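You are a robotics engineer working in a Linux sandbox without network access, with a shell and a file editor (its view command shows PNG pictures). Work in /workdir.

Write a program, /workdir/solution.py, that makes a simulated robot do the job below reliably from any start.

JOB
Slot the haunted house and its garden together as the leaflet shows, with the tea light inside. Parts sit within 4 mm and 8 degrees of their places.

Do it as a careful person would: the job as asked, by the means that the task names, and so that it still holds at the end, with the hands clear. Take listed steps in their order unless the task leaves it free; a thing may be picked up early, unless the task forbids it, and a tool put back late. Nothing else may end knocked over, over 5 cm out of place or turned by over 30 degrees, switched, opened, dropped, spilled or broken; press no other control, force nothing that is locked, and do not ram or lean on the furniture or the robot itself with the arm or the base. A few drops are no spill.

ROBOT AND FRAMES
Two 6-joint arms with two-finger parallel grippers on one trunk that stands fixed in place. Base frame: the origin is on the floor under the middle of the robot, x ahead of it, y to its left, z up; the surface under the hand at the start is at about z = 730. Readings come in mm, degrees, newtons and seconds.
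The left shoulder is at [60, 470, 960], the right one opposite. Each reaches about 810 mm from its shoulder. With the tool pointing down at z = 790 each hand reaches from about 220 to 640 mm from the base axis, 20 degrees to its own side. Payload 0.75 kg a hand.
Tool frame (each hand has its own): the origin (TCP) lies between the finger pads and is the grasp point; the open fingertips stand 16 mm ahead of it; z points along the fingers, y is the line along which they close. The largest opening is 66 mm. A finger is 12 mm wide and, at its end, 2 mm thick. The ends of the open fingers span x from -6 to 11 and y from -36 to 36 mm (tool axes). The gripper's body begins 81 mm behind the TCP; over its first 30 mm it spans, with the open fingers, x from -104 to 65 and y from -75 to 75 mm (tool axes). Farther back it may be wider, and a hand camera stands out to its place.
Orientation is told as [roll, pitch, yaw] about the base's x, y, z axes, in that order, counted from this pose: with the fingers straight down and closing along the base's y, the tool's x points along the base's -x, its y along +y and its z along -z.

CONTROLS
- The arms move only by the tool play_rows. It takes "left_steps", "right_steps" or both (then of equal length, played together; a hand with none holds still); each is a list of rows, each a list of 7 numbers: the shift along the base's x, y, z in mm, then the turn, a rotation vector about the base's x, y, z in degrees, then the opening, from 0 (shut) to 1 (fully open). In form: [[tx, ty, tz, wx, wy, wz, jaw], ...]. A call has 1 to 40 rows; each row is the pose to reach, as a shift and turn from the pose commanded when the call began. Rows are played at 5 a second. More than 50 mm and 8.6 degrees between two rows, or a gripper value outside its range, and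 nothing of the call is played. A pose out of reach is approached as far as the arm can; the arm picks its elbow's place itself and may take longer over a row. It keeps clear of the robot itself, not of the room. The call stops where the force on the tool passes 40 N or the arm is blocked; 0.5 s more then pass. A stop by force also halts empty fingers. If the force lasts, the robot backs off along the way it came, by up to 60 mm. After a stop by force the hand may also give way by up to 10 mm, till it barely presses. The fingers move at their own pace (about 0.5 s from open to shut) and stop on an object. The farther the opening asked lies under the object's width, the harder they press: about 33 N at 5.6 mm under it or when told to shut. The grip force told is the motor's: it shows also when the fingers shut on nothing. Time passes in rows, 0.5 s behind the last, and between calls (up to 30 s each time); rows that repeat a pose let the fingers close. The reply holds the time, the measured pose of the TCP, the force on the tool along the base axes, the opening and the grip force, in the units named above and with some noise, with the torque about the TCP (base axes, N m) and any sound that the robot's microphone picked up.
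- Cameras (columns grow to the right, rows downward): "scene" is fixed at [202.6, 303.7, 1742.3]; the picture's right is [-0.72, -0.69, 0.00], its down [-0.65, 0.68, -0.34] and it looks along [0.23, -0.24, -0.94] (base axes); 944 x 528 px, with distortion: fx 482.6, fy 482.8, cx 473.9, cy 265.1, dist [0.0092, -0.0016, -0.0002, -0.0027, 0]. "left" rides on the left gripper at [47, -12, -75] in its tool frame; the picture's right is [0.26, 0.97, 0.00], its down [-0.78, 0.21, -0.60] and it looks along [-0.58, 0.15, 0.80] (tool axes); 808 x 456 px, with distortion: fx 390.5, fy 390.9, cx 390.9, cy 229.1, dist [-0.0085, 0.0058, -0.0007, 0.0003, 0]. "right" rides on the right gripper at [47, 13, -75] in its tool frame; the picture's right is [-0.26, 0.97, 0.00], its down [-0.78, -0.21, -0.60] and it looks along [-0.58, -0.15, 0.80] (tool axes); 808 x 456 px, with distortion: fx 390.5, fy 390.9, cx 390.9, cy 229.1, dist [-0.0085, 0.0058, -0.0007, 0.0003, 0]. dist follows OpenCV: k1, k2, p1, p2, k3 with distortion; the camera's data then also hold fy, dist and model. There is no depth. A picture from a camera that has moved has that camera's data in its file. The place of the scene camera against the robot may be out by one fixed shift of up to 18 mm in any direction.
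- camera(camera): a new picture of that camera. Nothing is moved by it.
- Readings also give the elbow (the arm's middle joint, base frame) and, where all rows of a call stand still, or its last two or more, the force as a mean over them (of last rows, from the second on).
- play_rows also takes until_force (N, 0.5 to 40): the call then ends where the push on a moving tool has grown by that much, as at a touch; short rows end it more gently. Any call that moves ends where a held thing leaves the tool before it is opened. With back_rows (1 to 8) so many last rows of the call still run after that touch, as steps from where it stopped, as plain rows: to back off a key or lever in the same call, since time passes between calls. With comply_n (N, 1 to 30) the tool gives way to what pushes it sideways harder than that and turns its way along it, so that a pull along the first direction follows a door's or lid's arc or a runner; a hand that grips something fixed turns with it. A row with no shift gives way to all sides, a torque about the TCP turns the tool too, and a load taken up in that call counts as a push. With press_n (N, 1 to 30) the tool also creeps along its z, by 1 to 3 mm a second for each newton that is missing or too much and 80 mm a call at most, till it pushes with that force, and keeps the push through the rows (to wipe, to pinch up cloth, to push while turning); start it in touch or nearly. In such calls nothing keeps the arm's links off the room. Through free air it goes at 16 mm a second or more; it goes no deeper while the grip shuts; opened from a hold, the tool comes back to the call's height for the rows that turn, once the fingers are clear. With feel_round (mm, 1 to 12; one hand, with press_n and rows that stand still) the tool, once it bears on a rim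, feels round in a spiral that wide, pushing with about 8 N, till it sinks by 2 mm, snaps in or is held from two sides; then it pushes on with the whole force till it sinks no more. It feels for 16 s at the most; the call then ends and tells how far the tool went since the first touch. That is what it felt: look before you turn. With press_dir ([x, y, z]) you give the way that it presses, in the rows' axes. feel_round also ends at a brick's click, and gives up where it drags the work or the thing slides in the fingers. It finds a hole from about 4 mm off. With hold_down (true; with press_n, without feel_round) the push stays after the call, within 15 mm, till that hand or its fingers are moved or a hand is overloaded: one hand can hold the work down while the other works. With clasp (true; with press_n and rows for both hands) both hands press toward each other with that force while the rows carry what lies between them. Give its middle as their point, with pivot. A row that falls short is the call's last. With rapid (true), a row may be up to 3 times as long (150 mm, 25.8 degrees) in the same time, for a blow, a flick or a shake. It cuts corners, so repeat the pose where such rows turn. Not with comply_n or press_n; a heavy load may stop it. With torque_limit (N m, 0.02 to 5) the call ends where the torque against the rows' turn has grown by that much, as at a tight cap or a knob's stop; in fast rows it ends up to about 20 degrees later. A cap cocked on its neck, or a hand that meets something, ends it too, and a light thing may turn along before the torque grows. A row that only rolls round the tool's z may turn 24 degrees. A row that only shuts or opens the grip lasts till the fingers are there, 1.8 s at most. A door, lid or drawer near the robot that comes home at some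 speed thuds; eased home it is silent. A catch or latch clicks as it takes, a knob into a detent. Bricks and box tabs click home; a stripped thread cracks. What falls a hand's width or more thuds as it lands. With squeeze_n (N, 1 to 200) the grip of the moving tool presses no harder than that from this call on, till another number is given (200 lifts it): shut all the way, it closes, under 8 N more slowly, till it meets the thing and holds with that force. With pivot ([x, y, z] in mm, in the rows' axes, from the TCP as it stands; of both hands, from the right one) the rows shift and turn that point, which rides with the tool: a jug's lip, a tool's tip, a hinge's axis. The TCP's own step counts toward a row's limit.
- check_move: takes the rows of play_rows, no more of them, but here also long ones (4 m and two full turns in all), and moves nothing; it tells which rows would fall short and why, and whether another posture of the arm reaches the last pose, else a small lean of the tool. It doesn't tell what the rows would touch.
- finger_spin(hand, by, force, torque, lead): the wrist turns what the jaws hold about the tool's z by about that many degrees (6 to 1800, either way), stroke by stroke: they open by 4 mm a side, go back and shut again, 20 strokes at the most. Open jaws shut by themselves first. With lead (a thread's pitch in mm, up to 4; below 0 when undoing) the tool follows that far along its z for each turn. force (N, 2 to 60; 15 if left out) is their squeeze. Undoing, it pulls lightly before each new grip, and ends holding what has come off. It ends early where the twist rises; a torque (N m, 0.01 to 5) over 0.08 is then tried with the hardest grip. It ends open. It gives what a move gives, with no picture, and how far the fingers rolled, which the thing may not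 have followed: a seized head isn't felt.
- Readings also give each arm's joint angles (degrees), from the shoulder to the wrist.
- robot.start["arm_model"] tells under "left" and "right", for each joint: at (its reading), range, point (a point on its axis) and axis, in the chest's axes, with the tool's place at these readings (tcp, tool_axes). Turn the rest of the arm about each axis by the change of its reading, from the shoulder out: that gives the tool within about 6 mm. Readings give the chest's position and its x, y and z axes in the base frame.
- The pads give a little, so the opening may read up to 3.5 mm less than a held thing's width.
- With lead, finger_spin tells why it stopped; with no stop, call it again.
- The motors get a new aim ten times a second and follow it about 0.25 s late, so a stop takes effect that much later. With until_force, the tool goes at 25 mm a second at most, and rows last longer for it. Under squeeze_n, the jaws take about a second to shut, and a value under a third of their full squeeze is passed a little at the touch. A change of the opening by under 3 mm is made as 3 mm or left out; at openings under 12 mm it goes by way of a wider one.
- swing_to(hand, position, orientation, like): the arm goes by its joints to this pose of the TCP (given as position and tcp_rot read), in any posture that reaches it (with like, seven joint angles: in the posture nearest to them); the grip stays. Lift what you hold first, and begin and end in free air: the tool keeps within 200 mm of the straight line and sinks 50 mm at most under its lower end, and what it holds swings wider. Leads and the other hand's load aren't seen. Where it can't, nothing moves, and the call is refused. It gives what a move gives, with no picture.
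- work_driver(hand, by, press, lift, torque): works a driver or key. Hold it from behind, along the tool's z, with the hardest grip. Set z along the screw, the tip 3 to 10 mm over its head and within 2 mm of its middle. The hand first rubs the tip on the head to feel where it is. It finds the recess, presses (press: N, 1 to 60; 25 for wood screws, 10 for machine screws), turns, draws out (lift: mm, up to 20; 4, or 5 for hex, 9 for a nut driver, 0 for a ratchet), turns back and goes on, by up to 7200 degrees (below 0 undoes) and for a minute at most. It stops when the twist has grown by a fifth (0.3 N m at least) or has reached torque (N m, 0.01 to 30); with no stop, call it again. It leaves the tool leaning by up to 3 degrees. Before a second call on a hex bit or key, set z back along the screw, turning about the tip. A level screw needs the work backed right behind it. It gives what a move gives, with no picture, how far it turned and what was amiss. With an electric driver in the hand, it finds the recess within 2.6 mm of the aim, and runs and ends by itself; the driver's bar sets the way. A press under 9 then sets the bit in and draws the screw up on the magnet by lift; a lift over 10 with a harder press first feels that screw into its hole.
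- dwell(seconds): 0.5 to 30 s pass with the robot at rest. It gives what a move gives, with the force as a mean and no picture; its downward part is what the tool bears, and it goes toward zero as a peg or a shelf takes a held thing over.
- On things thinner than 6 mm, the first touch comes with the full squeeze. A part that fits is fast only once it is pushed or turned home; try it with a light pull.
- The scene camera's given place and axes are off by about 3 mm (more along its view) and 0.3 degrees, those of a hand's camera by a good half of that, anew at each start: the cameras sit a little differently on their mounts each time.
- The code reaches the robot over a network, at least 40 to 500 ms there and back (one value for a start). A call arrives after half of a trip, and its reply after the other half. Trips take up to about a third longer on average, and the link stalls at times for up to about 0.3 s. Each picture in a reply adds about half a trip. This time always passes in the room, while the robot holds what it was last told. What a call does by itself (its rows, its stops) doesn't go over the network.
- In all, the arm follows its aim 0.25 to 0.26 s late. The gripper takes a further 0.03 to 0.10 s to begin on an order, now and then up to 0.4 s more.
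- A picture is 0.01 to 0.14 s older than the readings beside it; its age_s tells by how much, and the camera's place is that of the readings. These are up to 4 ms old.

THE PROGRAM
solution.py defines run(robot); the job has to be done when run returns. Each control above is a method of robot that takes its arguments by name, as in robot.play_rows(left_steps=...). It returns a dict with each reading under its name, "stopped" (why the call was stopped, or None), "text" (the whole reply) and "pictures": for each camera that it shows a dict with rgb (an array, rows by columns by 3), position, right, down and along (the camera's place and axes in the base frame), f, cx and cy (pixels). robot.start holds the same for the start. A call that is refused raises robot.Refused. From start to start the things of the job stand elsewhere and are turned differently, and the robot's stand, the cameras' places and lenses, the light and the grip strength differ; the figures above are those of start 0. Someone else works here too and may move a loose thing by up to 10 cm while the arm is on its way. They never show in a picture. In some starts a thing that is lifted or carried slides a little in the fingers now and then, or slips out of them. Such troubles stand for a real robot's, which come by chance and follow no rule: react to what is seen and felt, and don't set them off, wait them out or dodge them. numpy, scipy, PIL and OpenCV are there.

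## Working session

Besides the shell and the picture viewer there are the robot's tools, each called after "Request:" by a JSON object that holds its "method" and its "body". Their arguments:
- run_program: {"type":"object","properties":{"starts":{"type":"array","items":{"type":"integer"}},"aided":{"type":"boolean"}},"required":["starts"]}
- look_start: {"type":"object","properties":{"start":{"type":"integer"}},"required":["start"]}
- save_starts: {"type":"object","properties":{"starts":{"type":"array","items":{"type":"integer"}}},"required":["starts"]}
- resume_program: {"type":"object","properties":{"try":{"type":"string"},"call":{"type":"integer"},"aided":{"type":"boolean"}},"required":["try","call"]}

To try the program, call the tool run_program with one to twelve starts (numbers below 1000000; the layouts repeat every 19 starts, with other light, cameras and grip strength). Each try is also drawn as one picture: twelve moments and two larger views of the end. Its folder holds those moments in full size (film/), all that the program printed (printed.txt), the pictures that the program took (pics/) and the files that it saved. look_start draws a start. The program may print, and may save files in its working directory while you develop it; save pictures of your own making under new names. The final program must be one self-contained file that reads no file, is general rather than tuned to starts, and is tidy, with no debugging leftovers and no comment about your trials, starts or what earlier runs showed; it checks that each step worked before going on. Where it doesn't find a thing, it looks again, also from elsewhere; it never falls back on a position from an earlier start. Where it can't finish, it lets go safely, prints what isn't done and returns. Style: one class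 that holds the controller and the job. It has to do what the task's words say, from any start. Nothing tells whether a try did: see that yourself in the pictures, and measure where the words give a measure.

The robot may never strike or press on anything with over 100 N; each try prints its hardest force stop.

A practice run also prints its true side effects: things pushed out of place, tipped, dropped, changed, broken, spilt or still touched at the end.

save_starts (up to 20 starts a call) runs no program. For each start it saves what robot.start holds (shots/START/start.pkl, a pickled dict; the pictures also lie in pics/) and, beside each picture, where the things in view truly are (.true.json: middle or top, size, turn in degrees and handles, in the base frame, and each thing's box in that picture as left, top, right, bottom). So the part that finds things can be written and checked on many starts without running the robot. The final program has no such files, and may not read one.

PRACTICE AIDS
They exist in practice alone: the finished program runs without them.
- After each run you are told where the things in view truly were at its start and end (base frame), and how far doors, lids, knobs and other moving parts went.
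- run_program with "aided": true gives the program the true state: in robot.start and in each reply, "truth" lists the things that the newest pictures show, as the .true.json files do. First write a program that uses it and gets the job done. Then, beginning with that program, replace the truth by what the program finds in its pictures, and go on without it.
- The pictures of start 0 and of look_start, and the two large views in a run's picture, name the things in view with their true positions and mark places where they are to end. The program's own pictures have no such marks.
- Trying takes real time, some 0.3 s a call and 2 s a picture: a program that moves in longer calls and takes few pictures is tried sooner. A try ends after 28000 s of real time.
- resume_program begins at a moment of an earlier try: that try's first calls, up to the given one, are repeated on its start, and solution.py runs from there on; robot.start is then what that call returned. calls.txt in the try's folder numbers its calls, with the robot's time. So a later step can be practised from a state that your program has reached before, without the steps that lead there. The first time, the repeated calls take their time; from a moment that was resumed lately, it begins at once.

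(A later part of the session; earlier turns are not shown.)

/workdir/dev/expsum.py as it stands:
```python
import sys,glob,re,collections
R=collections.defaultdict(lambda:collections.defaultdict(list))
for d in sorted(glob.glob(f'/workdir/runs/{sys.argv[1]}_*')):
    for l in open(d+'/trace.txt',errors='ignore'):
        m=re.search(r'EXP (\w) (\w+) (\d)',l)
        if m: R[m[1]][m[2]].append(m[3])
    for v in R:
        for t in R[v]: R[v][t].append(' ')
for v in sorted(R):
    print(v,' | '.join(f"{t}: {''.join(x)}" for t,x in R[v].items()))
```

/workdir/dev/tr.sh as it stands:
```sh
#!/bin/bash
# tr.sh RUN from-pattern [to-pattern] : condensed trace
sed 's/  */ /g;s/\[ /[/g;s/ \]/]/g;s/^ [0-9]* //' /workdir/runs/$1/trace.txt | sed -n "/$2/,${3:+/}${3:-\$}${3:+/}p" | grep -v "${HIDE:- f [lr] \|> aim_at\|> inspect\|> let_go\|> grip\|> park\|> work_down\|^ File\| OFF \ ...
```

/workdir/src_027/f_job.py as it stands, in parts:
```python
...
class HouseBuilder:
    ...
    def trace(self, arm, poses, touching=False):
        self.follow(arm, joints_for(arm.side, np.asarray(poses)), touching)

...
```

View /workdir/pics/g.png

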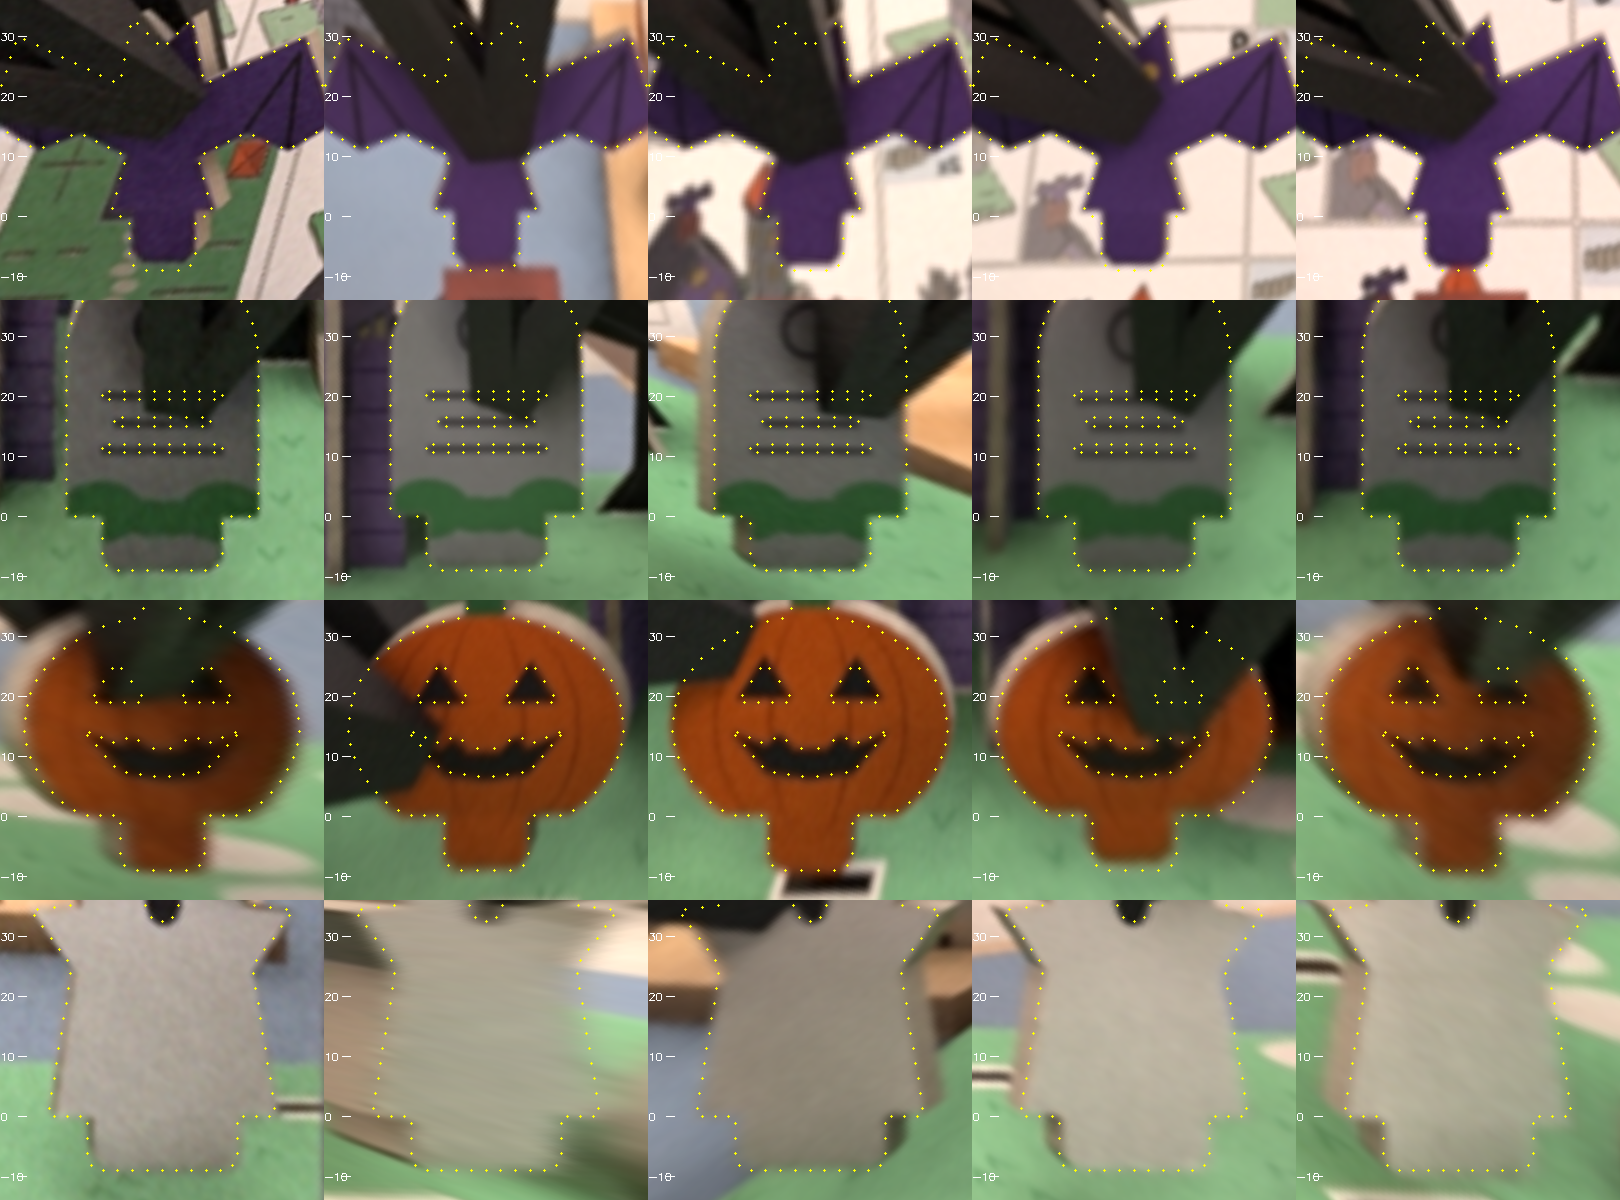

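```bash
cd /workdir; python3 dev/expsum.py 025; python3 dev/expsum.py 026; grep -a "EXP [AHI]" runs/026_*/trace.txt | sed 's/  */ /g;s/.*026_start//;s/trace.txt: [0-9]* c[0-9]*//' | cut -c1-120 | head -50
```

```text
A window_wall: 10 
B window_wall: 00 
C window_wall: 00 
D window_wall: 01 
E window_wall: 11 
F window_wall: 00 
G window_wall: 00 
A window_wall: 11 00 1 0  | gravestone: 10 11 11 00 
E window_wall: 11 1 10 10  | gravestone: 01 11 11 00 
F window_wall: 11 11 11 11  | gravestone: 00 11 11 10 
G window_wall: 11 11 1 11  | gravestone: 10 11 11 00 
H window_wall: 01 00 0 0  | gravestone: 10 01 01 10 
I window_wall: 11 1 11 10  | gravestone: 00 01 01 00 
57/ EXP A window_wall 1 [1 1] [-0.6 0.6 2.3 -0.4 -0. 0.2] off [0.2 0.4] drift [-0.4 1. 1.9 0.2 0.3 -0.1]
57/ EXP H window_wall 0 [1 1] [ 0.7 -0.7 8.8 -0.8 -0.5 0.2] off [-0.8 1.4] drift [-1.2 1. 2. 0.2 0.8 -0.1]
57/ EXP I window_wall 1 [1 1] [-1.2 0.7 3.3 -0. 0. 0.1] off [-1.2 0.7] drift [-1.9 1. 2.5 0.2 1.3 -0.2]
57/ EXP H window_wall 1 [1 1] [-0.7 -0.1 1.8 -0.2 -0.2 0.2] off [-0.5 0.7] drift [-2.1 1. 2.5 0.2 1.1 -0.1]
57/ EXP A window_wall 1 [1 1] [-0. -0.5 2.8 -0. -0.1 -0. ] off [ 1.3 -0. ] drift [-2.7 1. 2.7 0.2 1.5 -0.1]
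57/ EXP I window_wall 1 [1 1] [-0.9 0. 3.1 -0.4 -0. 0.1] off [-0.3 -0. ] drift [-3. 1. 3. 0.2 1.7 -0.1]
57/ EXP H gravestone 1 [1 1] [ 0.9 1.3 1. 0.2 -0.8 0.6] off [-0.2 0.5] drift [-0.4 0.9 -0.1 -0. 0.1 -0.1]
57/ EXP A gravestone 1 [1 1] [-0.1 1.3 -0.5 0.2 -0.7 0. ] off [-0.5 0.2] drift [-0.2 1. 0.1 0.1 -0.3 0.1]
57/ EXP I gravestone 0 [1 1] [ 0.4 -6.3 8.5 -0.2 0.2 0.8] off [ 0. -0.3] drift [ 0. 1.1 0.3 0.2 -1. 0.2]
57/ EXP H gravestone 0 [1 1] [-4.3 -3.1 8.4 -0.2 0.5 0.3] off [-1.3 -0.8] drift [ 0.5 1.1 0.7 0.1 -2.3 0.2]
57/ EXP A gravestone 0 [1 1] [-2. -3.5 8.5 -0.3 0.3 0.5] off [-0.4 0.2] drift [ 0.5 1. 0.7 0.1 -2.5 -0. ]
57/ EXP I gravestone 0 [1 1] [-0.5 -2.9 8.7 -0.3 0.2 0.4] off [0.8 0.8] drift [ 0.6 1. 0.8 0.1 -2.8 -0. ]
60/ EXP I window_wall 1 [1 1] [-1.1 -0.5 5.3 -0.2 0. -0.2] off [ 0.6 -1.7] drift [ 0.6 -0.2 0.4 -0.1 0.2 -0.1]
60/ EXP A window_wall 0 [1 1] [-2.8 -0.6 8.5 -0.5 0.3 0.2] off [-0.6 0.1] drift [ 2.7 -0.2 0.5 -0. -1.2 -0.1]
60/ EXP H window_wall 0 [1 1] [-1.3 -0.8 8.5 -0.6 0.4 -0. ] off [0.2 0.3] drift [ 3.7 -0.1 0.6 0. -1.8 -0.2]
60/ EXP H window_wall 0 [1 1] [-4.1 0.4 8.3 -0.6 0.5 0.1] off [-1. 1.] drift [15.9 -0.1 3.8 -0. -9.5 -0.1]
60/ EXP A window_wall 0 [1 1] [-0.4 1.5 8.4 -0.4 0.4 0.1] off [1.1 1.3] drift [ 16.9 0.1 4.2 0.1 -10.1 -0.1]
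60/ EXP I gravestone 0 [ 1 -1] [ 0.7 2.7 9.1 0.4 0.4 -0.4] off [1.6 0.4] drift [-0.3 -0.3 2.4 0.4 -2.6 0.5]
60/ EXP H gravestone 0 [ 1 -1] [-2.4 -0.3 9. 0.2 0.6 -0.3] off [ 0.5 -0.8] drift [ 0. -0.1 2.1 0.5 -3.1 0.7]
60/ EXP A gravestone 1 [ 1 -1] [-0.4 -0.1 1.9 0.2 -0.1 -0. ] off [-0.2 0.1] drift [-0. -0.2 2.4 0.2 -3.2 0.8]
60/ EXP A gravestone 1 [ 1 -1] [-0.4 -0.6 1.7 0.1 0. -0.1] off [-0.7 0. ] drift [ 0.1 -0.2 2.8 0.4 -3.4 0.5]
60/ EXP I gravestone 1 [ 1 -1] [-0.9 -0.2 2.9 -0. -0.1 -0.5] off [-1.5 -0. ] drift [ 0.4 -0.3 3.2 0.4 -3.7 0.5]
60/ EXP H gravestone 1 [ 1 -1] [-0.7 -0.2 1.6 0.4 -0.1 -0.1] off [0.9 0.7] drift [ 0.3 -0.3 3.5 0.4 -3.6 0.5]
65/ EXP A window_wall 1 [ 1 -1] [-0.2 0.6 6.6 0.2 0.1 0.1] off [ 0.1 -0.3] drift [ 9.4 0.1 2.8 -0.2 -4.6 -0.3]
65/ EXP H window_wall 0 [ 1 -1] [-2.2 -2.1 8.3 0.4 0.3 0.1] off [-0.5 -2.3] drift [10.6 0. 3. -0.2 -5.4 -0.3]
65/ EXP I window_wall 1 [ 1 -1] [ 0.6 -0.4 5.7 0.3 -0.2 0.2] off [-0.5 -0.5] drift [15. -0.1 3.6 -0.3 -8.4 -0.3]
65/ EXP I window_wall 1 [ 1 -1] [ 1. -0.1 5.6 0.2 -0.2 -0.1] off [0.6 0.4] drift [16.6 -0. 4. -0.2 -9.5 -0.3]
65/ EXP A gravestone 1 [-1 -1] [ 1.3 1. 6.3 -0. -0.1 0. ] off [1.2 1.4] drift [-2.2 -1. -5.8 -0.1 5.6 -0.4]
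65/ EXP I gravestone 0 [-1 -1] [-1.9 2. 8.6 0.2 -0.3 0.2] off [-2.1 -0. ] drift [-2.2 -1. -5.6 0. 6. -0.4]
65/ EXP H gravestone 0 [-1 -1] [ 2.9 -1. 8.5 0.2 -0.4 -0.1] off [ 0.9 -2. ] drift [-2.2 -1.1 -5.8 -0.2 5.3 -0.6]
65/ EXP I gravestone 1 [-1 -1] [-0.5 -0.5 3.8 0. 0.2 -0.4] off [-1.3 -0.4] drift [-2.1 -1. -5.1 0.4 5.8 -1. ]
65/ EXP A gravestone 1 [-1 -1] [-0.3 -0.4 5.9 0.4 -0.3 0.3] off [-0.6 -1.1] drift [-3. -1. -4.6 0.5 7.7 -1.2]
65/ EXP H gravestone 1 [-1 -1] [ 0.8 0.1 2.6 0.1 0.3 -0.1] off [0.6 1.1] drift [-3. -1. -4.6 0.6 7.9 -1.1]
69/ EXP H window_wall 0 [-1 -1] [ 3.1 0.3 8.8 0.5 -0.8 0.5] off [ 0.3 -1.1] drift [-3.5 -0.4 1.7 0.1 2.3 -0.1]
69/ EXP I window_wall 1 [-1 -1] [ 1.1 -1.2 4. 0.1 0. 0.1] off [0.5 0.2] drift [-7.7 -0.2 2.3 0.2 5. -0. ]
69/ EXP A window_wall 0 [-1 -1] [ 2.6 0.1 9. 0.4 -0.5 0.5] off [ 0.7 -0.6] drift [-8.9 -0.3 2.5 0.1 5.9 -0.1]
69/ EXP I window_wall 0 [-1 -1] [ 2.3 0.7 9.1 0.5 -0.5 0.2] off [ 0.4 -0.1] drift [-10.1 -0.4 2.4 0. 6.7 -0.1]
69/ EXP I gravestone 0 [ 1 -1] [-1.4 3.1 9.3 0.3 0.3 0.3] off [-0.2 1.4] drift [ 0.6 -0.7 -1.4 -0.4 -2. 0.2]
69/ EXP A gravestone 0 [ 1 -1] [-3.1 5.7 10. 0.6 0.8 0.4] off [-0.7 1.6] drift [-2.4 -0. -0. 0.2 3.5 0.1]
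69/ EXP H gravestone 1 [ 1 -1] [-1. -0.6 1. 0.3 0.1 0.3] off [0.2 0.2] drift [-1.8 -0.2 -0.4 0.1 2.5 0.1]
69/ EXP A gravestone 0 [ 1 -1] [-3.1 2.9 9.5 0.6 0.5 0.3] off [-1. -0.6] drift [-1.9 -0.1 -0.2 0.1 2.7 -0. ]
69/ EXP H gravestone 0 [ 1 -1] [-2.8 3.9 9.3 0.6 0.6 0.2] off [-0.1 1. ] drift [-1.7 -0.3 -0.3 -0.2 2.5 -0. ]
69/ EXP I gravestone 0 [ 1 -1] [-0.1 4.6 9.2 0.6 0.6 -0. ] off [0. 0.4] drift [-1.4 -0.4 0.4 -0.4 2.7 0. ]
```

```bash
cd /workdir; cat > /tmp/ac.py <<'E'
import glob,re,numpy as np
np.set_printoptions(suppress=True,precision=1,linewidth=200)
P=[]
for d in sorted(glob.glob('/workdir/runs/027_*')):
    task=None;seq=[]
    def flush():
        if len(seq)>2 and task in('3','4','10'):
            print(d[-2:],task,' '.join('(%.1f %.1f %.1f|%.0f)'%(*m,z) for m,z in seq[:8]))
            for (a,_),(b,_) in zip(seq,seq[1:]):
                if abs(a[2])<3.5 and abs(b[2])<3.5: P.append(np.r_[a[:2],b[:2]])
    for l in open(d+'/trace.txt',errors='ignore'):
        m=re.search(r'TASK (\d+)',l)
        if m: flush();seq=[];task=m[1]
        m=re.search(r' at \[(.*?)\] aim \[(.*?)\]',l)
        if m:
            a,b=(np.array(x.split(),float) for x in m.groups());seq.append(((a-b)[:3],a[2]))
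P=np.array(P);print(len(P),P.std(0).round(2),np.sqrt((P**2).mean(0)).round(2));np.set_printoptions(precision=2);print(np.corrcoef(P.T))
E
python3 /tmp/ac.py
```

```text
57 3 (0.5 0.6 0.5|66) (-0.0 0.3 0.2|56) (-0.2 0.3 -0.3|44) (-1.0 -1.2 -1.8|32) (0.4 -0.7 0.3|21) (0.5 -0.6 0.0|10) (0.2 0.1 1.0|-0) (0.4 0.4 2.2|-0)
57 4 (-0.1 0.3 0.3|66) (-0.1 -0.8 0.4|56) (-0.5 0.5 0.4|45) (-1.4 1.8 -0.4|34) (-0.7 1.7 1.5|24) (-1.1 2.0 1.1|14) (-0.6 0.3 -1.2|2) (0.2 0.8 2.3|-0)
59 3 (0.2 -1.0 -4.4|62) (-0.5 -1.2 -4.4|46) (0.2 0.1 -0.7|34) (-0.9 0.1 -0.1|23) (-0.8 0.5 -2.1|10) (0.1 0.3 0.8|0) (1.4 0.8 1.7|-1)
59 4 (-0.8 -1.8 -0.7|65) (-0.4 -0.0 -1.6|53) (-1.0 -0.8 -0.3|41) (-0.1 -1.9 -0.2|30) (-0.7 -1.4 -1.0|18) (-1.1 -1.2 -2.9|4) (0.3 0.7 4.6|2)
59 10 (0.6 0.3 -0.7|105) (-0.0 0.6 0.5|95) (-0.0 0.1 -0.2|84) (0.4 0.5 0.0|73) (-0.1 -0.0 -0.2|61) (1.1 0.3 0.1|50) (1.5 -0.3 -0.8|39) (0.2 -1.2 -0.1|28)
64 3 (0.3 0.1 0.9|67) (0.3 0.0 1.4|57) (0.4 -0.5 0.5|47) (-0.6 0.3 0.6|36) (2.2 -1.2 1.6|27) (0.5 -0.9 2.0|18) (0.5 -0.8 -1.2|6) (0.4 1.0 2.9|0)
64 4 (0.8 -1.0 0.5|66) (0.2 -1.2 0.2|56) (0.3 -1.2 1.1|46) (2.2 1.6 4.3|39) (2.7 1.2 1.3|29) (0.2 1.5 0.3|19) (0.4 0.4 -2.5|5) (1.0 -0.7 2.6|0)
65 3 (0.7 -0.2 1.2|67) (1.3 1.4 5.5|62) (0.9 0.9 7.3|58) (1.5 0.3 5.3|53) (-0.0 -1.4 1.6|43) (0.9 0.3 3.2|35) (0.4 0.8 1.4|26) (-0.4 0.7 0.4|15)
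65 4 (-0.7 -1.3 -1.5|64) (-0.2 -0.9 -1.0|52) (-0.9 -0.3 -2.2|39) (0.4 -1.6 -0.5|28) (-0.3 -1.9 -0.6|16) (-0.1 -1.0 -2.2|3) (0.2 -0.4 2.2|-0)
65 10 (-0.4 0.9 0.6|107) (-0.2 1.5 0.0|96) (-1.3 -0.0 0.2|85) (-0.3 -0.1 -0.5|74) (-1.3 -0.6 -0.9|62) (-1.5 1.4 3.6|54) (-4.9 3.1 11.3|55) (-1.0 0.7 -0.3|42)
69 3 (1.3 -0.4 -2.1|64) (0.8 -0.6 -2.0|51) (-0.2 -1.2 -1.0|39) (0.2 -2.0 -2.3|26) (-0.1 -1.7 -0.5|14) (-0.1 0.3 -0.4|3) (-0.2 0.6 1.9|-1)
69 4 (-0.1 -1.2 -0.8|65) (-0.7 0.3 -2.2|52) (-0.6 -0.1 0.0|41) (-1.5 -0.9 -3.3|27) (-1.6 -0.9 1.7|17) (-1.1 0.6 0.2|7) (-0.1 -0.5 1.8|-1)
69 10 (1.0 -0.3 0.2|106) (-0.2 0.0 -0.7|95) (0.1 -0.1 0.2|84) (0.3 0.6 0.4|73) (-0.7 1.1 1.1|64) (-0.9 0.7 -0.1|52) (1.6 1.5 6.4|48) (2.8 2.7 10.9|48)
75 3 (0.2 1.9 2.7|69) (0.5 -0.7 2.0|60) (0.1 -0.7 0.5|49) (-0.1 -0.8 0.9|39) (-0.2 0.4 1.8|30) (0.4 0.7 2.4|21) (-1.1 0.6 1.2|12) (-0.5 -0.8 -0.5|0)
75 4 (1.2 0.7 0.8|67) (1.4 -0.3 0.8|57) (1.3 0.0 0.4|46) (1.5 -2.4 1.3|36) (1.6 -1.9 1.3|27) (1.7 -2.0 1.6|17) (0.5 -0.7 -0.1|6) (0.6 -0.0 2.4|-0)
75 10 (0.8 -0.8 -0.3|106) (-0.2 0.3 -0.3|94) (0.9 -1.6 1.2|84) (-0.5 2.1 0.5|74) (0.8 -1.7 0.5|63) (0.0 -0.2 0.7|53) (-0.0 -0.5 0.4|42) (-0.4 -1.0 0.6|32)
77 3 (1.1 -0.8 -0.9|65) (-0.0 -1.2 0.0|54) (1.2 -0.2 -1.2|42) (1.4 -1.3 -2.4|28) (0.8 -1.8 -1.4|16) (-0.4 0.4 1.6|7) (0.6 0.3 2.1|-0)
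77 4 (-1.5 2.0 -6.1|60) (-0.2 0.3 -1.0|48) (-1.3 1.6 -2.1|35) (-1.4 -0.5 -3.7|20) (-1.0 -0.3 -1.7|7) (0.0 0.6 2.1|-0)
77 10 (0.2 1.3 -0.8|105) (0.9 0.5 -0.1|94) (-2.4 -0.3 -2.8|80) (2.7 -0.7 0.5|70) (-0.2 1.2 0.8|60) (0.8 -0.3 -0.2|48) (4.5 1.9 10.3|48) (-1.1 1.0 -0.4|26)
78 3 (-1.4 0.6 -3.3|63) (1.3 1.2 -2.2|50) (0.8 -0.9 2.5|41) (1.9 0.8 0.7|31) (4.8 0.1 8.8|28) (-0.1 -0.2 -1.7|64) (0.7 0.2 -0.4|53) (0.2 0.6 -0.3|42)
78 4 (-0.4 -1.4 -4.4|62) (-1.1 -1.3 -5.8|45) (-0.1 -2.5 -3.7|30) (-0.2 -2.2 -5.3|14) (-0.0 -0.2 -3.1|-0) (1.7 1.0 1.8|-1)
80 3 (-1.0 -0.8 -1.3|65) (1.0 -0.5 -1.1|53) (-1.5 -1.4 -0.6|41) (-1.4 -2.1 0.4|30) (-3.2 -1.9 10.2|30) (-3.3 -1.2 -1.2|18) (-2.3 -0.3 -0.2|6) (-2.2 1.2 2.9|0)
80 4 (-0.1 -2.6 -1.1|65) (-1.3 -0.3 -1.3|53) (0.0 -1.7 -0.9|41) (-2.2 -2.7 -1.7|28) (-0.9 -2.3 -1.6|15) (-0.6 -2.0 -1.2|3) (-0.4 -0.4 1.8|-1)
80 10 (-0.8 -0.0 0.4|106) (-0.7 -0.5 -0.6|95) (-0.9 -0.2 -0.6|84) (-1.2 -0.8 -0.5|72) (-1.3 -0.7 0.0|61) (-2.0 0.5 -1.0|49) (-0.8 -1.3 -1.7|36) (-2.1 -0.5 -0.1|25)
82 3 (2.3 2.7 0.8|67) (1.3 0.1 -2.8|53) (0.1 2.4 0.4|42) (-0.3 1.2 -3.4|28) (-0.0 1.2 -0.3|17) (0.7 0.1 0.1|6) (0.9 1.0 2.9|0)
82 4 (1.2 0.6 1.3|67) (1.7 0.6 2.3|59) (0.5 0.5 1.2|49) (0.9 0.7 1.0|39) (2.2 -0.7 2.4|30) (3.5 -0.6 10.1|29) (2.2 1.9 2.7|69) (0.7 1.0 1.1|59)
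82 10 (0.2 -0.8 0.7|107) (-0.0 0.8 -0.7|95) (0.2 0.3 0.8|85) (1.3 -1.0 -2.2|72) (0.0 0.7 0.0|61) (0.8 -0.3 -0.1|50) (0.4 0.7 -0.6|38) (0.6 0.0 0.4|28)
85 3 (0.5 -0.4 -2.5|64) (-1.4 -0.9 -4.8|48) (0.1 -0.3 -2.5|34) (-1.0 -2.3 0.0|23) (-1.4 -2.8 -2.8|9) (-0.4 -2.3 1.5|-0) (0.3 -2.4 2.2|-0)
85 4 (0.8 -0.4 1.0|67) (-0.9 -0.3 -1.5|54) (0.1 -0.2 -1.4|42) (-0.4 -1.9 -3.0|28) (-0.1 -1.9 -0.6|16) (-1.3 -1.8 -4.5|1) (0.5 0.5 2.2|-0)
85 10 (-0.2 -0.3 -0.2|106) (-0.2 0.3 0.5|95) (-0.5 -0.1 -0.2|84) (0.3 -0.1 0.3|73) (-0.3 0.2 0.1|62) (0.5 -0.2 -0.3|51) (-0.1 -0.5 0.2|40) (0.0 0.4 0.7|30)
91 3 (-0.4 0.4 -0.7|65) (-0.8 0.6 -1.0|53) (-1.0 0.2 -0.9|41) (0.1 1.7 0.8|31) (0.5 1.4 -0.8|19) (0.8 -0.4 1.5|10) (-0.3 -0.4 0.9|-0) (0.5 -0.8 2.2|-0)
91 4 (-0.2 0.1 -0.2|66) (-0.4 0.4 -1.0|54) (-0.4 -0.2 0.8|44) (-0.6 -0.8 -2.9|30) (0.0 -0.8 0.9|20) (0.3 -0.2 1.1|10) (0.1 0.8 1.7|0) (0.9 -0.7 2.3|-0)
91 10 (-1.0 1.9 0.0|106) (1.6 -2.6 1.3|96) (-0.5 -0.2 1.2|86) (0.2 0.1 -0.6|75) (-0.8 -0.3 1.6|65) (0.6 -1.4 1.5|56) (0.1 -0.8 0.9|46) (-0.4 -0.2 0.4|35)
245 [1.  1.  1.1 1.1] [1.  1.1 1.1 1.1]
[[1.   0.19 0.53 0.22]
 [0.19 1.   0.24 0.4 ]
 [0.53 0.24 1.   0.25]
 [0.22 0.4  0.25 1.  ]]
```

```bash
cd /workdir; HIDE=' f [lr] \|> aim_at\|> inspect\|> let_go\|> grip\|> park\|^ File\|OFF\|> work_d\|> feel' W=190 dev/tr.sh 027_start80 "TASK 15" "TASK 16" | head -40;  HIDE=' f [lr] \|> aim_at\|> inspect\|> let_go\|> grip\|> park\|^ File\|OFF\|> work_d\|> feel' W=190 dev/tr.sh 027_start59 "TASK 14" "go home" | head -40
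```

```text
c535 TASK 15 fence cpu 121
c535 > set_part fence
c535 > keep_track fence
c537 M150 ok [177] 432/0.97 | fence 147/0.93 [-0.2 0.3 -0.4 -0.3 -0.2 0.2] | rack 242/0.99 [0.1 -0.7 -0.9 0. -0. -0.]
c537 > advance fence fence
c537 PLAN fence left straight 1.1 tcp [2. 0. 27.] dir [0. 0. -1.]
c540 M151 ok [178] 78/0.91 | fence 44/0.92 [0.7 -0. 0.4 0.3 -0.1 -0.1] | rack 34/0.89 [-0.5 0.8 0.3 0.1 0.1 0.]
c542 > lift left rack
c544 M152 ok [179] 38/0.93 | rack 38/0.93 [3.7 0.4 -0.4 0. -0. -0.8]
c544 > seat left fence
c551 M153 ok [180, 181] 1499/0.87 | fence 41/0.93 138/0.89 [-2.2 -0.7 1.7 -0. 1.1 0.1] | base 116/0.91 601/0.93 [-0.1 1.4 -0.3 0.1 0.1 0.]
c551 grip left [1.89 -0.65 -1.74 0.02 1.05 -0.1]
c552 at [0.7 2.6 9.3 0.7 -1.3 -0.1] aim [0. 0. 6. 0. 0. 0.]
c553 ODD play_rows {'the left tool went since the first touch': [-2.1, 6.8, -0.2]}
c556 M154 ok [182, 183] 1420/0.86 | fence 30/0.94 126/0.88 [-0.3 -0. 0.3 0.1 1.5 -0.] | base 70/0.96 580/0.91 [-0.1 -0.1 -0.2 0. 0. -0.]
c556 grip left [1.72 -0.68 -2.02 -0.05 2.54 -0.05]
c557 at [1. -1.9 12.8 0.2 -0.5 0.3] aim [0. 0. 6. 0. 0. 0.]
c558 ODD play_rows {'stopped': 'stopped in row 3 (left hand): it sank and bears again, or is held from two sides; the commanded pose is now the measured one', 'the left tool went 
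c561 M155 ok [184, 185] 1292/0.84 | fence 26/0.84 105/0.91 [-0.2 0.1 -0. 0.1 0.6 0.] | base 95/0.98 526/0.89 [-0. -0.3 0.2 -0. -0. 0.]
c561 grip left [1.71 -0.65 -2.01 -0.11 3.16 -0.09]
c562 at [1.8 -0.6 14.5 -0.1 -0.7 0.2] aim [0. 0. 6. 0. 0. 0.]
c563 ODD play_rows {'the left tool went since the first touch': [-2.8, 5.2, 0.1]}
c566 M156 ok [186, 187] 1317/0.84 | fence 28/0.88 109/0.89 [-0.2 -0. 0.1 -0.1 0.8 -0.] | base 73/0.99 537/0.91 [-0.2 0.1 -0.2 0. 0.1 -0.]
c566 grip left [1.62 -0.67 -2.12 -0.05 3.93 -0.05]
c567 at [1.3 -0.3 14.1 -0. -0.5 0.6] aim [0. 0. 6. 0. 0. 0.]
c568 ODD play_rows {'the left tool went since the first touch': [-4.9, 7.6, 0.0]}
c571 M157 ok [188, 189] 1339/0.84 | fence 25/0.78 106/0.88 [-0.2 -0. 0.1 -0. 0.8 -0.1] | base 79/0.98 544/0.87 [-0.2 -0. -0.2 0. 0. 0.]
c571 grip left [1.54 -0.69 -2.18 -0.04 4.7 0.02]
c572 at [0.5 0. 12.7 0. -0.1 0.1] aim [0. 0. 6. 0. 0. 0.]
c573 ODD play_rows {'stopped': 'stopped in row 3 (left hand): it sank and bears again, or is held from two sides; the commanded pose is now the measured one', 'the left tool went 
c575 at [-0.9 -0.6 3.6 -0.1 -0. 0.1] aim [0. 0. -2.5 0. 0. 0.]
c577 M158 ok [190, 191] 1266/0.83 | fence 25/0.83 105/0.90 [-0.3 -0. 0.1 -0.2 1.4 0.] | base 70/1.00 540/0.90 [-0.5 -0.5 0.2 0. -0. 0.1]
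c577 grip left [1.39 -0.66 -2.21 0.16 6.08 -0.02]
c578 at [-0.9 -0.1 0.9 -0. 0. 0.4] aim [0. 0. -2.5 0. 0. 0.]
c580 M159 ok [192, 193] 1269/0.83 | fence 24/0.80 95/0.87 [-0.2 0. -0. 0. 0.2 0.1] | base 61/0.92 558/0.90 [0.1 0.2 0.2 -0. 0. 0.2]
c580 grip left [1.57 -0.62 -2.22 0.12 6.25 -0.16]
c584 M160 ok [194] 1448/0.84 | fence 132/0.84 [0.7 -1.9 -1.3 -3.9 0.2 -0.3] | base 630/0.88 [0.9 -1. -1.1 0. -0.1 0.]
c584 TASK 16 fence cpu 128
c658 TASK 14 ghost cpu 121
c658 > set_part ghost
c658 > keep_track ghost
c661 M183 ok [211] 223/0.94 | ghost 81/0.85 [-0.6 0. 0.3 -1.3 0.1 0.] | rack 142/1.00 [-0.3 -0.9 0. -0.1 -0.1 0.]
c661 > advance ghost ghost
c661 PLAN ghost right straight 5.1 tcp [7. 0. 53.] dir [-0.42 0. -0.91]
c665 M184 ok [212] 103/0.94 | ghost 31/0.82 [0.3 -0.8 -0.3 0.3 -0. 0.2] | rack 72/1.00 [0.4 0.2 -0.2 -0. 0. 0.1]
c667 > lift right rack
c669 M185 ok [213] 96/1.00 | rack 96/1.00 [-0. -0.3 0.1 -0. 0. -0.1]
c669 > seat right ghost
c674 M186 ok [214, 215] 1278/0.75 | ghost 6/0.38 81/0.93 [2.8 -1.1 -8.4 -0.4 -0.8 -0.6] | base 77/0.49 519/0.93 [-2.8 5.9 -0.7 -0.6 -0.3 -1.6]
c674 grip right [-5.44 -0.81 6.72 0.14 -0.83 0.72]
c675 at [1.2 -0.8 6.3 -0.1 -0.1 -0.] aim [0. 0. 6. 0. 0. 0.]
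c676 at [-2.4 2.8 5.8 0.5 0.9 -0.3] aim [0. 0. -2.5 0. 0. 0.]
c678 M187 ok [216, 217] 1328/0.81 | ghost 15/0.88 61/0.76 [-2.9 -0.6 2.9 -0.4 0.2 0.2] | base 100/0.94 495/0.92 [-0.1 5.1 -1. 0.5 0.5 -0.1]
c678 grip right [-1.75 -0.97 5.27 0.63 -0.61 0.68]
c679 at [1.2 0.1 9.3 -0.2 0. -0.2] aim [0. 0. 6. 0. 0. 0.]
c680 ODD play_rows {'the right tool went since the first touch': [-2.4, 4.6, -3.5]}
c682 at [-5. -0.7 5.6 0.3 0.7 -0.2] aim [0. 0. -2.5 0. 0. 0.]
c684 M188 BAD [218, 219] 1322/0.81 | ghost 6/0.46 33/0.43 [0. 0. 0. -0. 0. 0.] | base 102/0.89 532/0.93 [0. 0. 0. 0. 0. 0.]
c687 M189 ok [220, 221] 1136/0.82 | ghost 10/0.62 37/0.50 [8.3 -0.2 1.7 -0.2 -8.9 -0.2] | base 100/0.94 399/0.97 [0. 0.1 0.2 0.1 0. -0.1]
c687 grip right [-2.08 -1.06 3.6 0.77 -9.55 0.84]
c688 at [0.1 -0.3 9.5 -0.1 0.3 -0.1] aim [0. 0. 6. 0. 0. 0.]
c689 ODD play_rows {'the right tool went since the first touch': [-4.3, -1.8, -3.0]}
c691 at [-4.5 -0.9 5.3 -0.1 0.6 -0.4] aim [0. 0. -2.5 0. 0. 0.]
c693 M190 ok [222, 223] 1088/0.83 | ghost 10/0.62 35/0.49 [6.7 -0.3 1.8 -0.4 -8. -0.] | base 82/0.95 390/0.97 [0.1 -0.1 0.3 0. -0.2 0.]
c693 grip right [-1.41 -1.03 2.27 1.13 -17.55 0.99]
c694 at [0.1 0.6 9.8 -0.1 0.3 -0.4] aim [0. 0. 6. 0. 0. 0.]
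c695 ODD play_rows {'the right tool went since the first touch': [-4.9, -5.9, -1.7]}
c698 M191 ok [224, 225] 1060/0.82 | ghost 11/0.85 68/0.91 [5.7 0.7 0.5 0.8 -7.3 0.] | base 85/0.74 402/0.96 [0.6 -0.6 -0.6 0.1 0.2 0.1]
c698 grip right [-1.03 -1.01 2.27 0.51 -24.86 0.43]
c699 at [-9.7 -1.5 17. 1.9 0.9 1.4] aim [0. 0. 6. 0. 0. 0.]
c700 ODD play_rows {'stopped': 'stopped in row 3 (right hand): it sank and bears again, or is held from two sides; the commanded pose is now the measured one', 'the right tool wen
c703 M192 ok [226, 227] 974/0.85 | ghost 8/0.73 78/0.93 [0.2 0.5 -0.5 0.7 -0.7 -0.1] | base 29/0.72 408/0.97 [0.1 0.2 -0.1 0. -0.1 -0.]
c703 grip right [-1.21 -1.06 2.89 -0.1 -25.53 0.11]
c704 at [-9.2 -2.8 14.9 1.7 0.4 1.7] aim [0. 0. 6. 0. 0. 0.]
c705 ODD play_rows {'the right tool went since the first touch': [2.5, 5.6, -5.8]}
c708 M193 ok [228, 229] 915/0.85 | ghost 10/0.91 71/0.95 [0.1 0.1 0.2 0. 0.2 0.1] | base 19/0.83 396/0.97 [0.6 -0.2 -0.2 0.1 0.1 -0.1]
c708 grip right [-1.19 -0.99 2.55 -0.08 -25.38 0.01]
c708 ! seat the ghost doesn't go home
```

```bash
cd /workdir; cat src/g_job.py
```

```text
    # ---- choosing grasps

    def holds(self, part, pose, style, task=None):
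        """For each arm: what the grasps of a style cost for lifting a part from a pose, or for
        setting it there in a task, and how the part is best turned for each. Infinite where the
        arm can't."""
        gives = give_of(part, pose, bool(task))
        twists = (part.kind.turns[:, None] @ gives).reshape(-1, 4, 4)
        rise, opening = (task.depth + HOVER, style.snug) if task else (LIFT, style.opening)
        ground = min(self.mat, carry(pose, part.shape.cloud)[:, 2].min())
        obstacles = [floor_at(ground)] + self.obstacles(part)[1:]
        costs = np.full((2, len(twists), len(style.grasps)), np.inf)
        for k, twist in enumerate(() if task and task.depth and style.weak else twists):
            hands = shift(7 * style.pinch * Z) @ pose @ twist @ style.grasps
            for arm, own in zip(self.arms, costs):
                own[k] = awkwardness(arm.side, hands, rise) + 2 * bool(k % len(gives))
            near = costs[:, k].min(0) < costs[:, :k].min(1, initial=np.inf).max(0)
            costs[:, k, near] += crowding(hands[near], max(rise, LIFT), opening, obstacles)
            costs[:, k, ~near] = np.inf
        return {arm.side: Record(costs=own.min(0), twists=twists[own.argmin(0)])
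                for arm, own in zip(self.arms, costs)}

    def as_held(self, arm):
        """An arm's style, with the one grasp that it has."""
        grasps = inverse(self.in_hand(arm))[None]
        return Record(**{**vars(arm.style), "grasps": grasps, "costs": np.zeros(1)})

    def starts(self, part):
        """For each arm and style: the costs of the grasps with which a part's way may begin."""
        holder = self.holder_of(part)
        if holder:
            return [Record(arm=holder, style=self.as_held(holder), costs=np.zeros(1),
                           twists=np.eye(4)[None])]
        return [Record(arm=arm, style=style, costs=hold.costs + style.costs, twists=hold.twists)
                for style in part.kind.styles if lies_flat(part) or not style.pinch
                for arm, hold in zip(self.arms, self.holds(part, world(part), style).values())]

    def meeting_place(self, giver, part, held_by, taken_by):
        """The giver's posture for passing a part over in free air; None where there is none."""
        taker, tries = giver.other, 5000
        poses = shift(self.random.uniform((280, -110, 950), (460, 110, 1090), (tries, 3)))
        poses[:, :3, :3] = Rotation.random(tries, self.random).as_matrix()
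        postures = [joints_for(arm.side, poses @ grasp @ back)
                    for back in (np.eye(4), BACKED_OFF)
                    for arm, grasp in ((giver, held_by), (taker, taken_by))]
        costs = sum(strain(joints) + np.abs(joints[:, 3:]).sum(1) / 300 for joints in postures)
        for k in np.argsort(costs)[:min(12, np.isfinite(costs).sum())]:
            giving, taking = self.bodies(giver, postures[0][k]), self.bodies(taker, postures[1][k])
            gaps = [gaps_between(body.shape, body.local[None], self.obstacles(part) + others)[0]
                    for body, others in zip(giving + taking, (taking[1:], taking, [], []))]
            if min(gaps) > 30:
                return postures[0][k]
        return None

    def plan_handover(self, part, start, onward):
        """The cheapest pair of grasps that both hands can have on a part at once."""
        usual, turns, best = part.kind.styles[0], part.kind.turns, Record(cost=np.inf)
        usable = varied(usual.grasps, onward, 250)
        takes = (turns[:, None] @ usual.grasps[usable]).reshape(-1, 4, 4)
        for k in varied(start.style.grasps, start.costs, 600):
            grasp = start.style.grasps[k]
            totals = start.costs[k] + np.tile(onward[usable], len(turns)) + DETOUR
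            totals += np.maximum(0, 130 - angle_between(takes[:, :3, 2], grasp[:3, 2])) / 30
            hopeful = np.flatnonzero((totals < best.cost - 0.3)
                                     & (length(takes[:, :3, 3] - grasp[:3, 3]) > 22))
            holder = [frame("gripper", None, grasp, shape=gripper(start.style.opening))]
            gaps = gaps_between(gripper(usual.opening), takes[hopeful], holder, 14)
            totals = np.where(gaps > 4, totals[hopeful] + (14 - gaps) ** 2 / 25, np.inf)
            if totals.min(initial=np.inf) < best.cost - 0.3:
                take = takes[hopeful[totals.argmin()]]
                posture = self.meeting_place(start.arm, part, grasp, take)
                if posture is not None:
                    best = Record(cost=totals.min(), start=start, index=k, way="handover",
                                  take=take, posture=posture)
        return best

    def free_spots(self, part):
        """Poses in which a solid part could stand: on the lawn, or on the mat between things."""
        foot, base = -part.shape.cloud[:, 2].min(), world(self.base)
        others = [thing for thing in self.obstacles(part)[1:] if thing is not self.base]
        lawn = grid(np.arange(-100, 101, 25), np.arange(-60, 61, 30), [foot])
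        lawn = shift(carry(base, lawn[length(lawn[:, :2] - (-116, 50)) > 55]))
        homes = np.array([thing.home[:2, 3] for thing in self.things if thing.name != "leaflet"])
        pairs, shares = self.random.choice(homes, (2, 400)), self.random.uniform(0.2, 0.8, (400, 1))
        mat = shift(np.c_[shares * pairs[0] + (1 - shares) * pairs[1], np.full(400, self.mat + foot)])
        for spots, near in ((lawn, others), (mat, others + [self.base])):
            spots = spots @ turn(Z, self.random.uniform(0, 360, len(spots)))
            spots = spots[gaps_between(part.shape, spots, near) > 14]
            yield from sorted(spots, key=lambda spot: length(spot[:2, 3] - (300, 0)))[:20]

    def stopovers(self, part, task):
        """Tasks that put a part down on its way; a card can only wait in a fence's empty slot."""
        if not is_card(part):
            return [step(part.name, "base", inverse(world(self.base)) @ spot, 0)
                    for spot in self.free_spots(part)]
        return [other for other in LEAFLET
                if other.name == "fence" and other is not task and other.number not in self.set_parts
                and part.kind.peg and part.kind.peg.toe[0] < 26]

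    def plan_stopover(self, part, start, onward, task):
        """The cheapest spot at which to put a part down, to take it anew."""
        best = Record(cost=np.inf)
        for stop in self.stopovers(part, task):
            spot = self.goal_of(stop)
            there = self.holds(part, spot, start.style, stop)[start.arm.side].costs
            there = there + start.costs + (2 if is_card(part) else 1.5) * DETOUR
            if there.min() < best.cost:
                cost = there.min() + min((hold.costs + onward[side]).min() for side, hold
                                         in self.holds(part, spot, part.kind.styles[0]).items())
                if cost < best.cost:
                    best = Record(cost=cost, start=start, index=there.argmin(), way="stopover",
                                  task=stop)
        return best

    def plan(self, part, task):
        """The cheapest way on for a part: straight to its place, by a handover or by a stopover."""
        usual, goal, options = part.kind.styles[0], self.goal_of(task), []
        settings = self.holds(part, goal, usual, task)
        onward = {side: usual.costs + hold.costs for side, hold in settings.items()}
        starts = sorted(self.starts(part), key=lambda start: start.costs.min())
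        for start in starts:
            own = settings if start.style is usual else self.holds(part, goal, start.style, task)
            costs = start.costs + own[start.arm.side].costs
            options.append(Record(cost=costs.min(), start=start, index=costs.argmin(),
                                  way="straight", task=task))
        for start in starts:
            arm, least = start.arm, start.costs.min() + DETOUR
            passed = np.minimum(onward[arm.other.side],
                                usual.costs + onward[arm.side].min() + DETOUR)
            if least + passed.min() < min(option.cost for option in options):
                options.append(self.plan_handover(part, start, passed))
            if least + DETOUR < min(option.cost for option in options):
                options.append(self.plan_stopover(part, start, onward, task))
        return min(options, key=lambda option: option.cost)

    def named(self, name):
        return next(thing for thing in self.things if thing.name == name)

    def goal_of(self, task):
        return world(self.named(task.on)) @ task.place

    def ideal_of(self, task):
        """A task's goal if all beneath it stood just as the leaflet shows."""
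        beneath = [other for other in LEAFLET if other.name == task.on]
        return (self.ideal_of(beneath[0]) if beneath else world(self.base)) @ task.place

    # ---- choosing where the boards should lie

    def loose_parts(self):
        return [thing for thing in self.things
                if thing.parent is None and thing.name not in BOARDS]

    def board_moves(self, board, turns):
        """The poses near a board's first one that it can slide to, each with its cost."""
        spots = [0 * Z] + [reach * turn(Z, yaw)[:3, 0] for reach in (NUDGE / 2, NUDGE)
                           for yaw in range(0, 360, 30)]
        poses = shift(np.array(spots))[:, None] @ board.home @ turn(Z, np.array(turns, float))
        others = [thing for thing in self.things if thing.name in BOARDS and thing is not board]
        least = min(3, gaps_between(board.shape, board.local[None], others)[0] - 1)
        for pose in poses.reshape(-1, 4, 4):
            way, size = between(board.local, pose, (0.3, 0.6, 1)), step_of(inverse(board.local) @ pose)
            if gaps_between(board.shape, way, others).min() > least:
                pushes = gaps_between(board.shape, way, self.loose_parts()).min() < 2
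                yield pose, DETOUR * (1 + pushes) + length(size[:3]) / 20 + abs(size[5]) / 8

    def demands_on_base(self):
        """For each step of the leaflet: the hand's poses over the base that it could be done
        with, their costs, and what fetching the part would add for each arm."""
        built = [frame("base", shape=self.base.shape)]
        for task in LEAFLET:
            part = self.new_thing(task.name)
            part.local = next(thing.local for thing in built if thing.name == task.on) @ task.place
            gives, usual = give_of(part, part.local, True), part.kind.styles[0]
            hands = part.local @ part.kind.turns[:, None, None] @ gives[:, None] @ usual.grasps
            costs = usual.costs + 2 * (np.arange(len(gives)) > 0)[:, None] + 0 * hands[..., 0, 0]
            hands, costs = hands[hands[..., 2, 2] < -0.3], costs[hands[..., 2, 2] < -0.3]
            costs += crowding(hands, task.depth + HOVER, usual.snug, built + [floor_at(-SLAB)])
            some = varied(hands, costs, 300)
            fetch = np.minimum(DETOUR, reach_costs(self.named(task.name)))
            yield hands[some], costs[some], task.depth + HOVER, fetch - fetch.min()
            built.append(part)

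    def best_base_pose(self):
        """Where the base lets the arms reach all its slots best; None if that is where it lies."""
        demands = list(self.demands_on_base())

        def cost(move):
            pose, effort = move
            return effort + sum(
                min((costs + awkwardness(side, pose @ hands, rise)).min(initial=40) + extra
                    for side, extra in zip(MIRROR, fetch)) for hands, costs, rise, fetch in demands)

        pose, effort = min([(self.base.local, 0), *self.board_moves(self.base, range(-24, 25, 12))], key=cost)
        return pose if effort else None

    def best_rack_pose(self, rack, part, task, cost):
        """A pose for a rack that makes a part in it or behind it easier to fetch, or None."""
        def promise(move):
            rack.local, effort = move
            if part.parent is not rack:
                return effort - length(world(part)[:3, 3] - rack.local[:3, 3]) / 4
            return effort + 2 * min(reach_costs(part))

        pose, best = rack.local, None
        for rack.local, effort in sorted(list(self.board_moves(rack, (-15, 0, 15))), key=promise)[:3]:
            total = self.plan(part, task).cost + effort / 2
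            if total < cost:
                best, cost = rack.local, total
        rack.local = pose
        return best
```

```bash
cd /workdir; HIDE='> aim_at\|> inspect\|> let_go\|> grip\|> park\|^ File\|OFF\|> work_d\|> feel\| M[0-9]\|grip l\|ODD' W=190 dev/tr.sh 027_start80 "TASK 15" "TASK 16" | sed -n '12,30p'; cat > /tmp/st.py <<'E'
import glob,re,numpy as np
S=[]
for d in sorted(glob.glob('/workdir/runs/02[47]_*')):
    for l in open(d+'/trace.txt',errors='ignore'):
        m=re.search(r'(M\d+) ok \[\d+, \d+\].*\| base (\d+)/([\d.]+) (\d+)/([\d.]+)',l)
        if m:
            for c,s in ((m[2],m[3]),(m[4],m[5])):
                if float(s)>0 and int(c)/float(s)>30: S.append((float(s),int(c),d[-11:],m[1]))
S.sort();print(len(S),S[:40])
E
python3 /tmp/st.py
```

```text
c545 f r 33 miss [-0.2 0.5 -0.8] [0.18 0.03 0.12 -0.1 -0.14 0.] q [26 -11 106 0 85 26] F [0.3, -0.6, 0.8] w 7.7
c547 f l 42 miss [1.1 1.2 1.7] [-0.03 -0.9 1.36 -0.46 -1.57 -0.06] q [60 38 84 0 57 -16] F [0.9, -0.4, 2.7] w 1.8
c549 f r 24 miss [-0.3 -1.2 -0.7] [0.04 -0.14 0.37 -0.26 -0.15 0.13] q [86 15 103 -40 36 149] F [0.0, -1.0, 1.9] w 65.9
c552 f l 16 miss [2.3 0.5 3.4] [-0.14 -1.06 1.33 -0.34 -1.73 -0.06] q [60 40 85 0 53 -16] F [-0.4, 0.4, 8.6] w 1.8
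c552 at [0.7 2.6 9.3 0.7 -1.3 -0.1] aim [0. 0. 6. 0. 0. 0.]
c557 f l 16 miss [-1.7 -1.2 6.8] [0.29 -1.01 0.42 -0.13 0.05 0.71] q [60 39 85 1 53 -16] F [-0.2, 0.2, 0.8] w 1.8
c557 at [1. -1.9 12.8 0.2 -0.5 0.3] aim [0. 0. 6. 0. 0. 0.]
c562 f l 16 miss [-0.2 -1.6 8.5] [-0. -1.07 0.14 0.34 0.3 0.01] q [59 38 86 2 52 -17] F [0.2, -0.8, 2.0] w 1.8
c562 at [1.8 -0.6 14.5 -0.1 -0.7 0.2] aim [0. 0. 6. 0. 0. 0.]
c567 f l 16 miss [0. -1.1 8.1] [0.02 -1.02 0.12 0.14 0.39 0.6] q [59 38 87 2 51 -17] F [1.0, -0.9, 2.1] w 1.8
c567 at [1.3 -0.3 14.1 -0. -0.5 0.6] aim [0. 0. 6. 0. 0. 0.]
c572 f l 16 miss [0.1 -0.4 6.7] [0.01 -0.76 -0.09 -0.01 0.72 0.15] q [59 38 87 2 50 -17] F [-0.9, -0.2, 1.0] w 1.8
c572 at [0.5 0. 12.7 0. -0.1 0.1] aim [0. 0. 6. 0. 0. 0.]
c575 f l 11 miss [-0.8 0.8 6.1] [-0.02 -0.86 0.26 0.15 0.6 0.04] q [59 39 88 2 49 -17] F [0.0, -0.6, 1.6] w 1.8
c575 at [-0.9 -0.6 3.6 -0.1 -0. 0.1] aim [0. 0. -2.5 0. 0. 0.]
c578 f l 11 miss [-0.3 0.9 3.4] [-0.02 -0.53 0.23 -0.02 0.31 0.43] q [59 38 89 2 47 -17] F [0.3, 1.1, 0.0] w 1.8
c578 at [-0.9 -0.1 0.9 -0. 0. 0.4] aim [0. 0. -2.5 0. 0. 0.]
c581 f l 2 miss [-0.5 1.5 0.3] [-0.01 -0.09 0.08 -0.11 0.38 0.11] q [59 38 89 2 47 -17] F [-0.2, 1.6, -2.3] w 1.8
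c583 f l 13 miss [0.4 -0.3 -0.1] [0.07 0.18 -0.32 -0.27 0.31 0.71] q [59 34 89 2 52 -16] F [0.9, -1.0, -3.4] w 18.9
2873 [(0.03, 6, '027_start57', 'M237'), (0.03, 7, '027_start57', 'M189'), (0.03, 8, '024_start57', 'M143'), (0.03, 9, '024_start57', 'M136'), (0.04, 9, '027_start57', 'M253'), (0.06, 13, '027_start57', 'M277'), (0.08, 16, '027_start64', 'M123'), (0.11, 27, '027_start78', 'M222'), (0.12, 17, '027_start64', 'M115'), (0.13, 18, '027_start64', 'M131'), (0.14, 26, '027_start64', 'M107'), (0.23, 17, '027_start78', 'M141'), (0.25, 39, '024_start57', 'M136'), (0.27, 65, '027_start64', 'M83'), (0.28, 80, '027_start78', 'M214'), (0.29, 95, '027_start78', 'M182'), (0.3, 43, '027_start64', 'M560'), (0.37, 33, '024_start57', 'M143'), (0.4, 43, '024_start64', 'M123'), (0.41, 32, '027_start77', 'M149'), (0.44, 31, '024_start57', 'M145'), (0.48, 38, '024_start68', 'M126'), (0.49, 30, '024_start57', 'M146'), (0.49, 77, '027_start59', 'M186'), (0.51, 52, '027_start82', 'M138'), (0.53, 62, '027_start75', 'M173'), (0.54, 57, '024_start74', 'M139'), (0.56, 38, '024_start60', 'M69'), (0.56, 46, '024_start74', 'M143'), (0.56, 50, '024_start69', 'M59'), (0.57, 29, '024_start57', 'M144'), (0.57, 67, '027_start59', 'M180'), (0.58, 36, '024_start60', 'M71'), (0.58, 38, '024_start60', 'M72'), (0.58, 97, '024_start66', 'M168'), (0.58, 97, '024_start66', 'M169'), (0.59, 37, '024_start60', 'M70'), (0.59, 100, '024_start66', 'M170'), (0.59, 160, '024_start65', 'M49'), (0.6, 68, '024_start62', 'M127')]
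```

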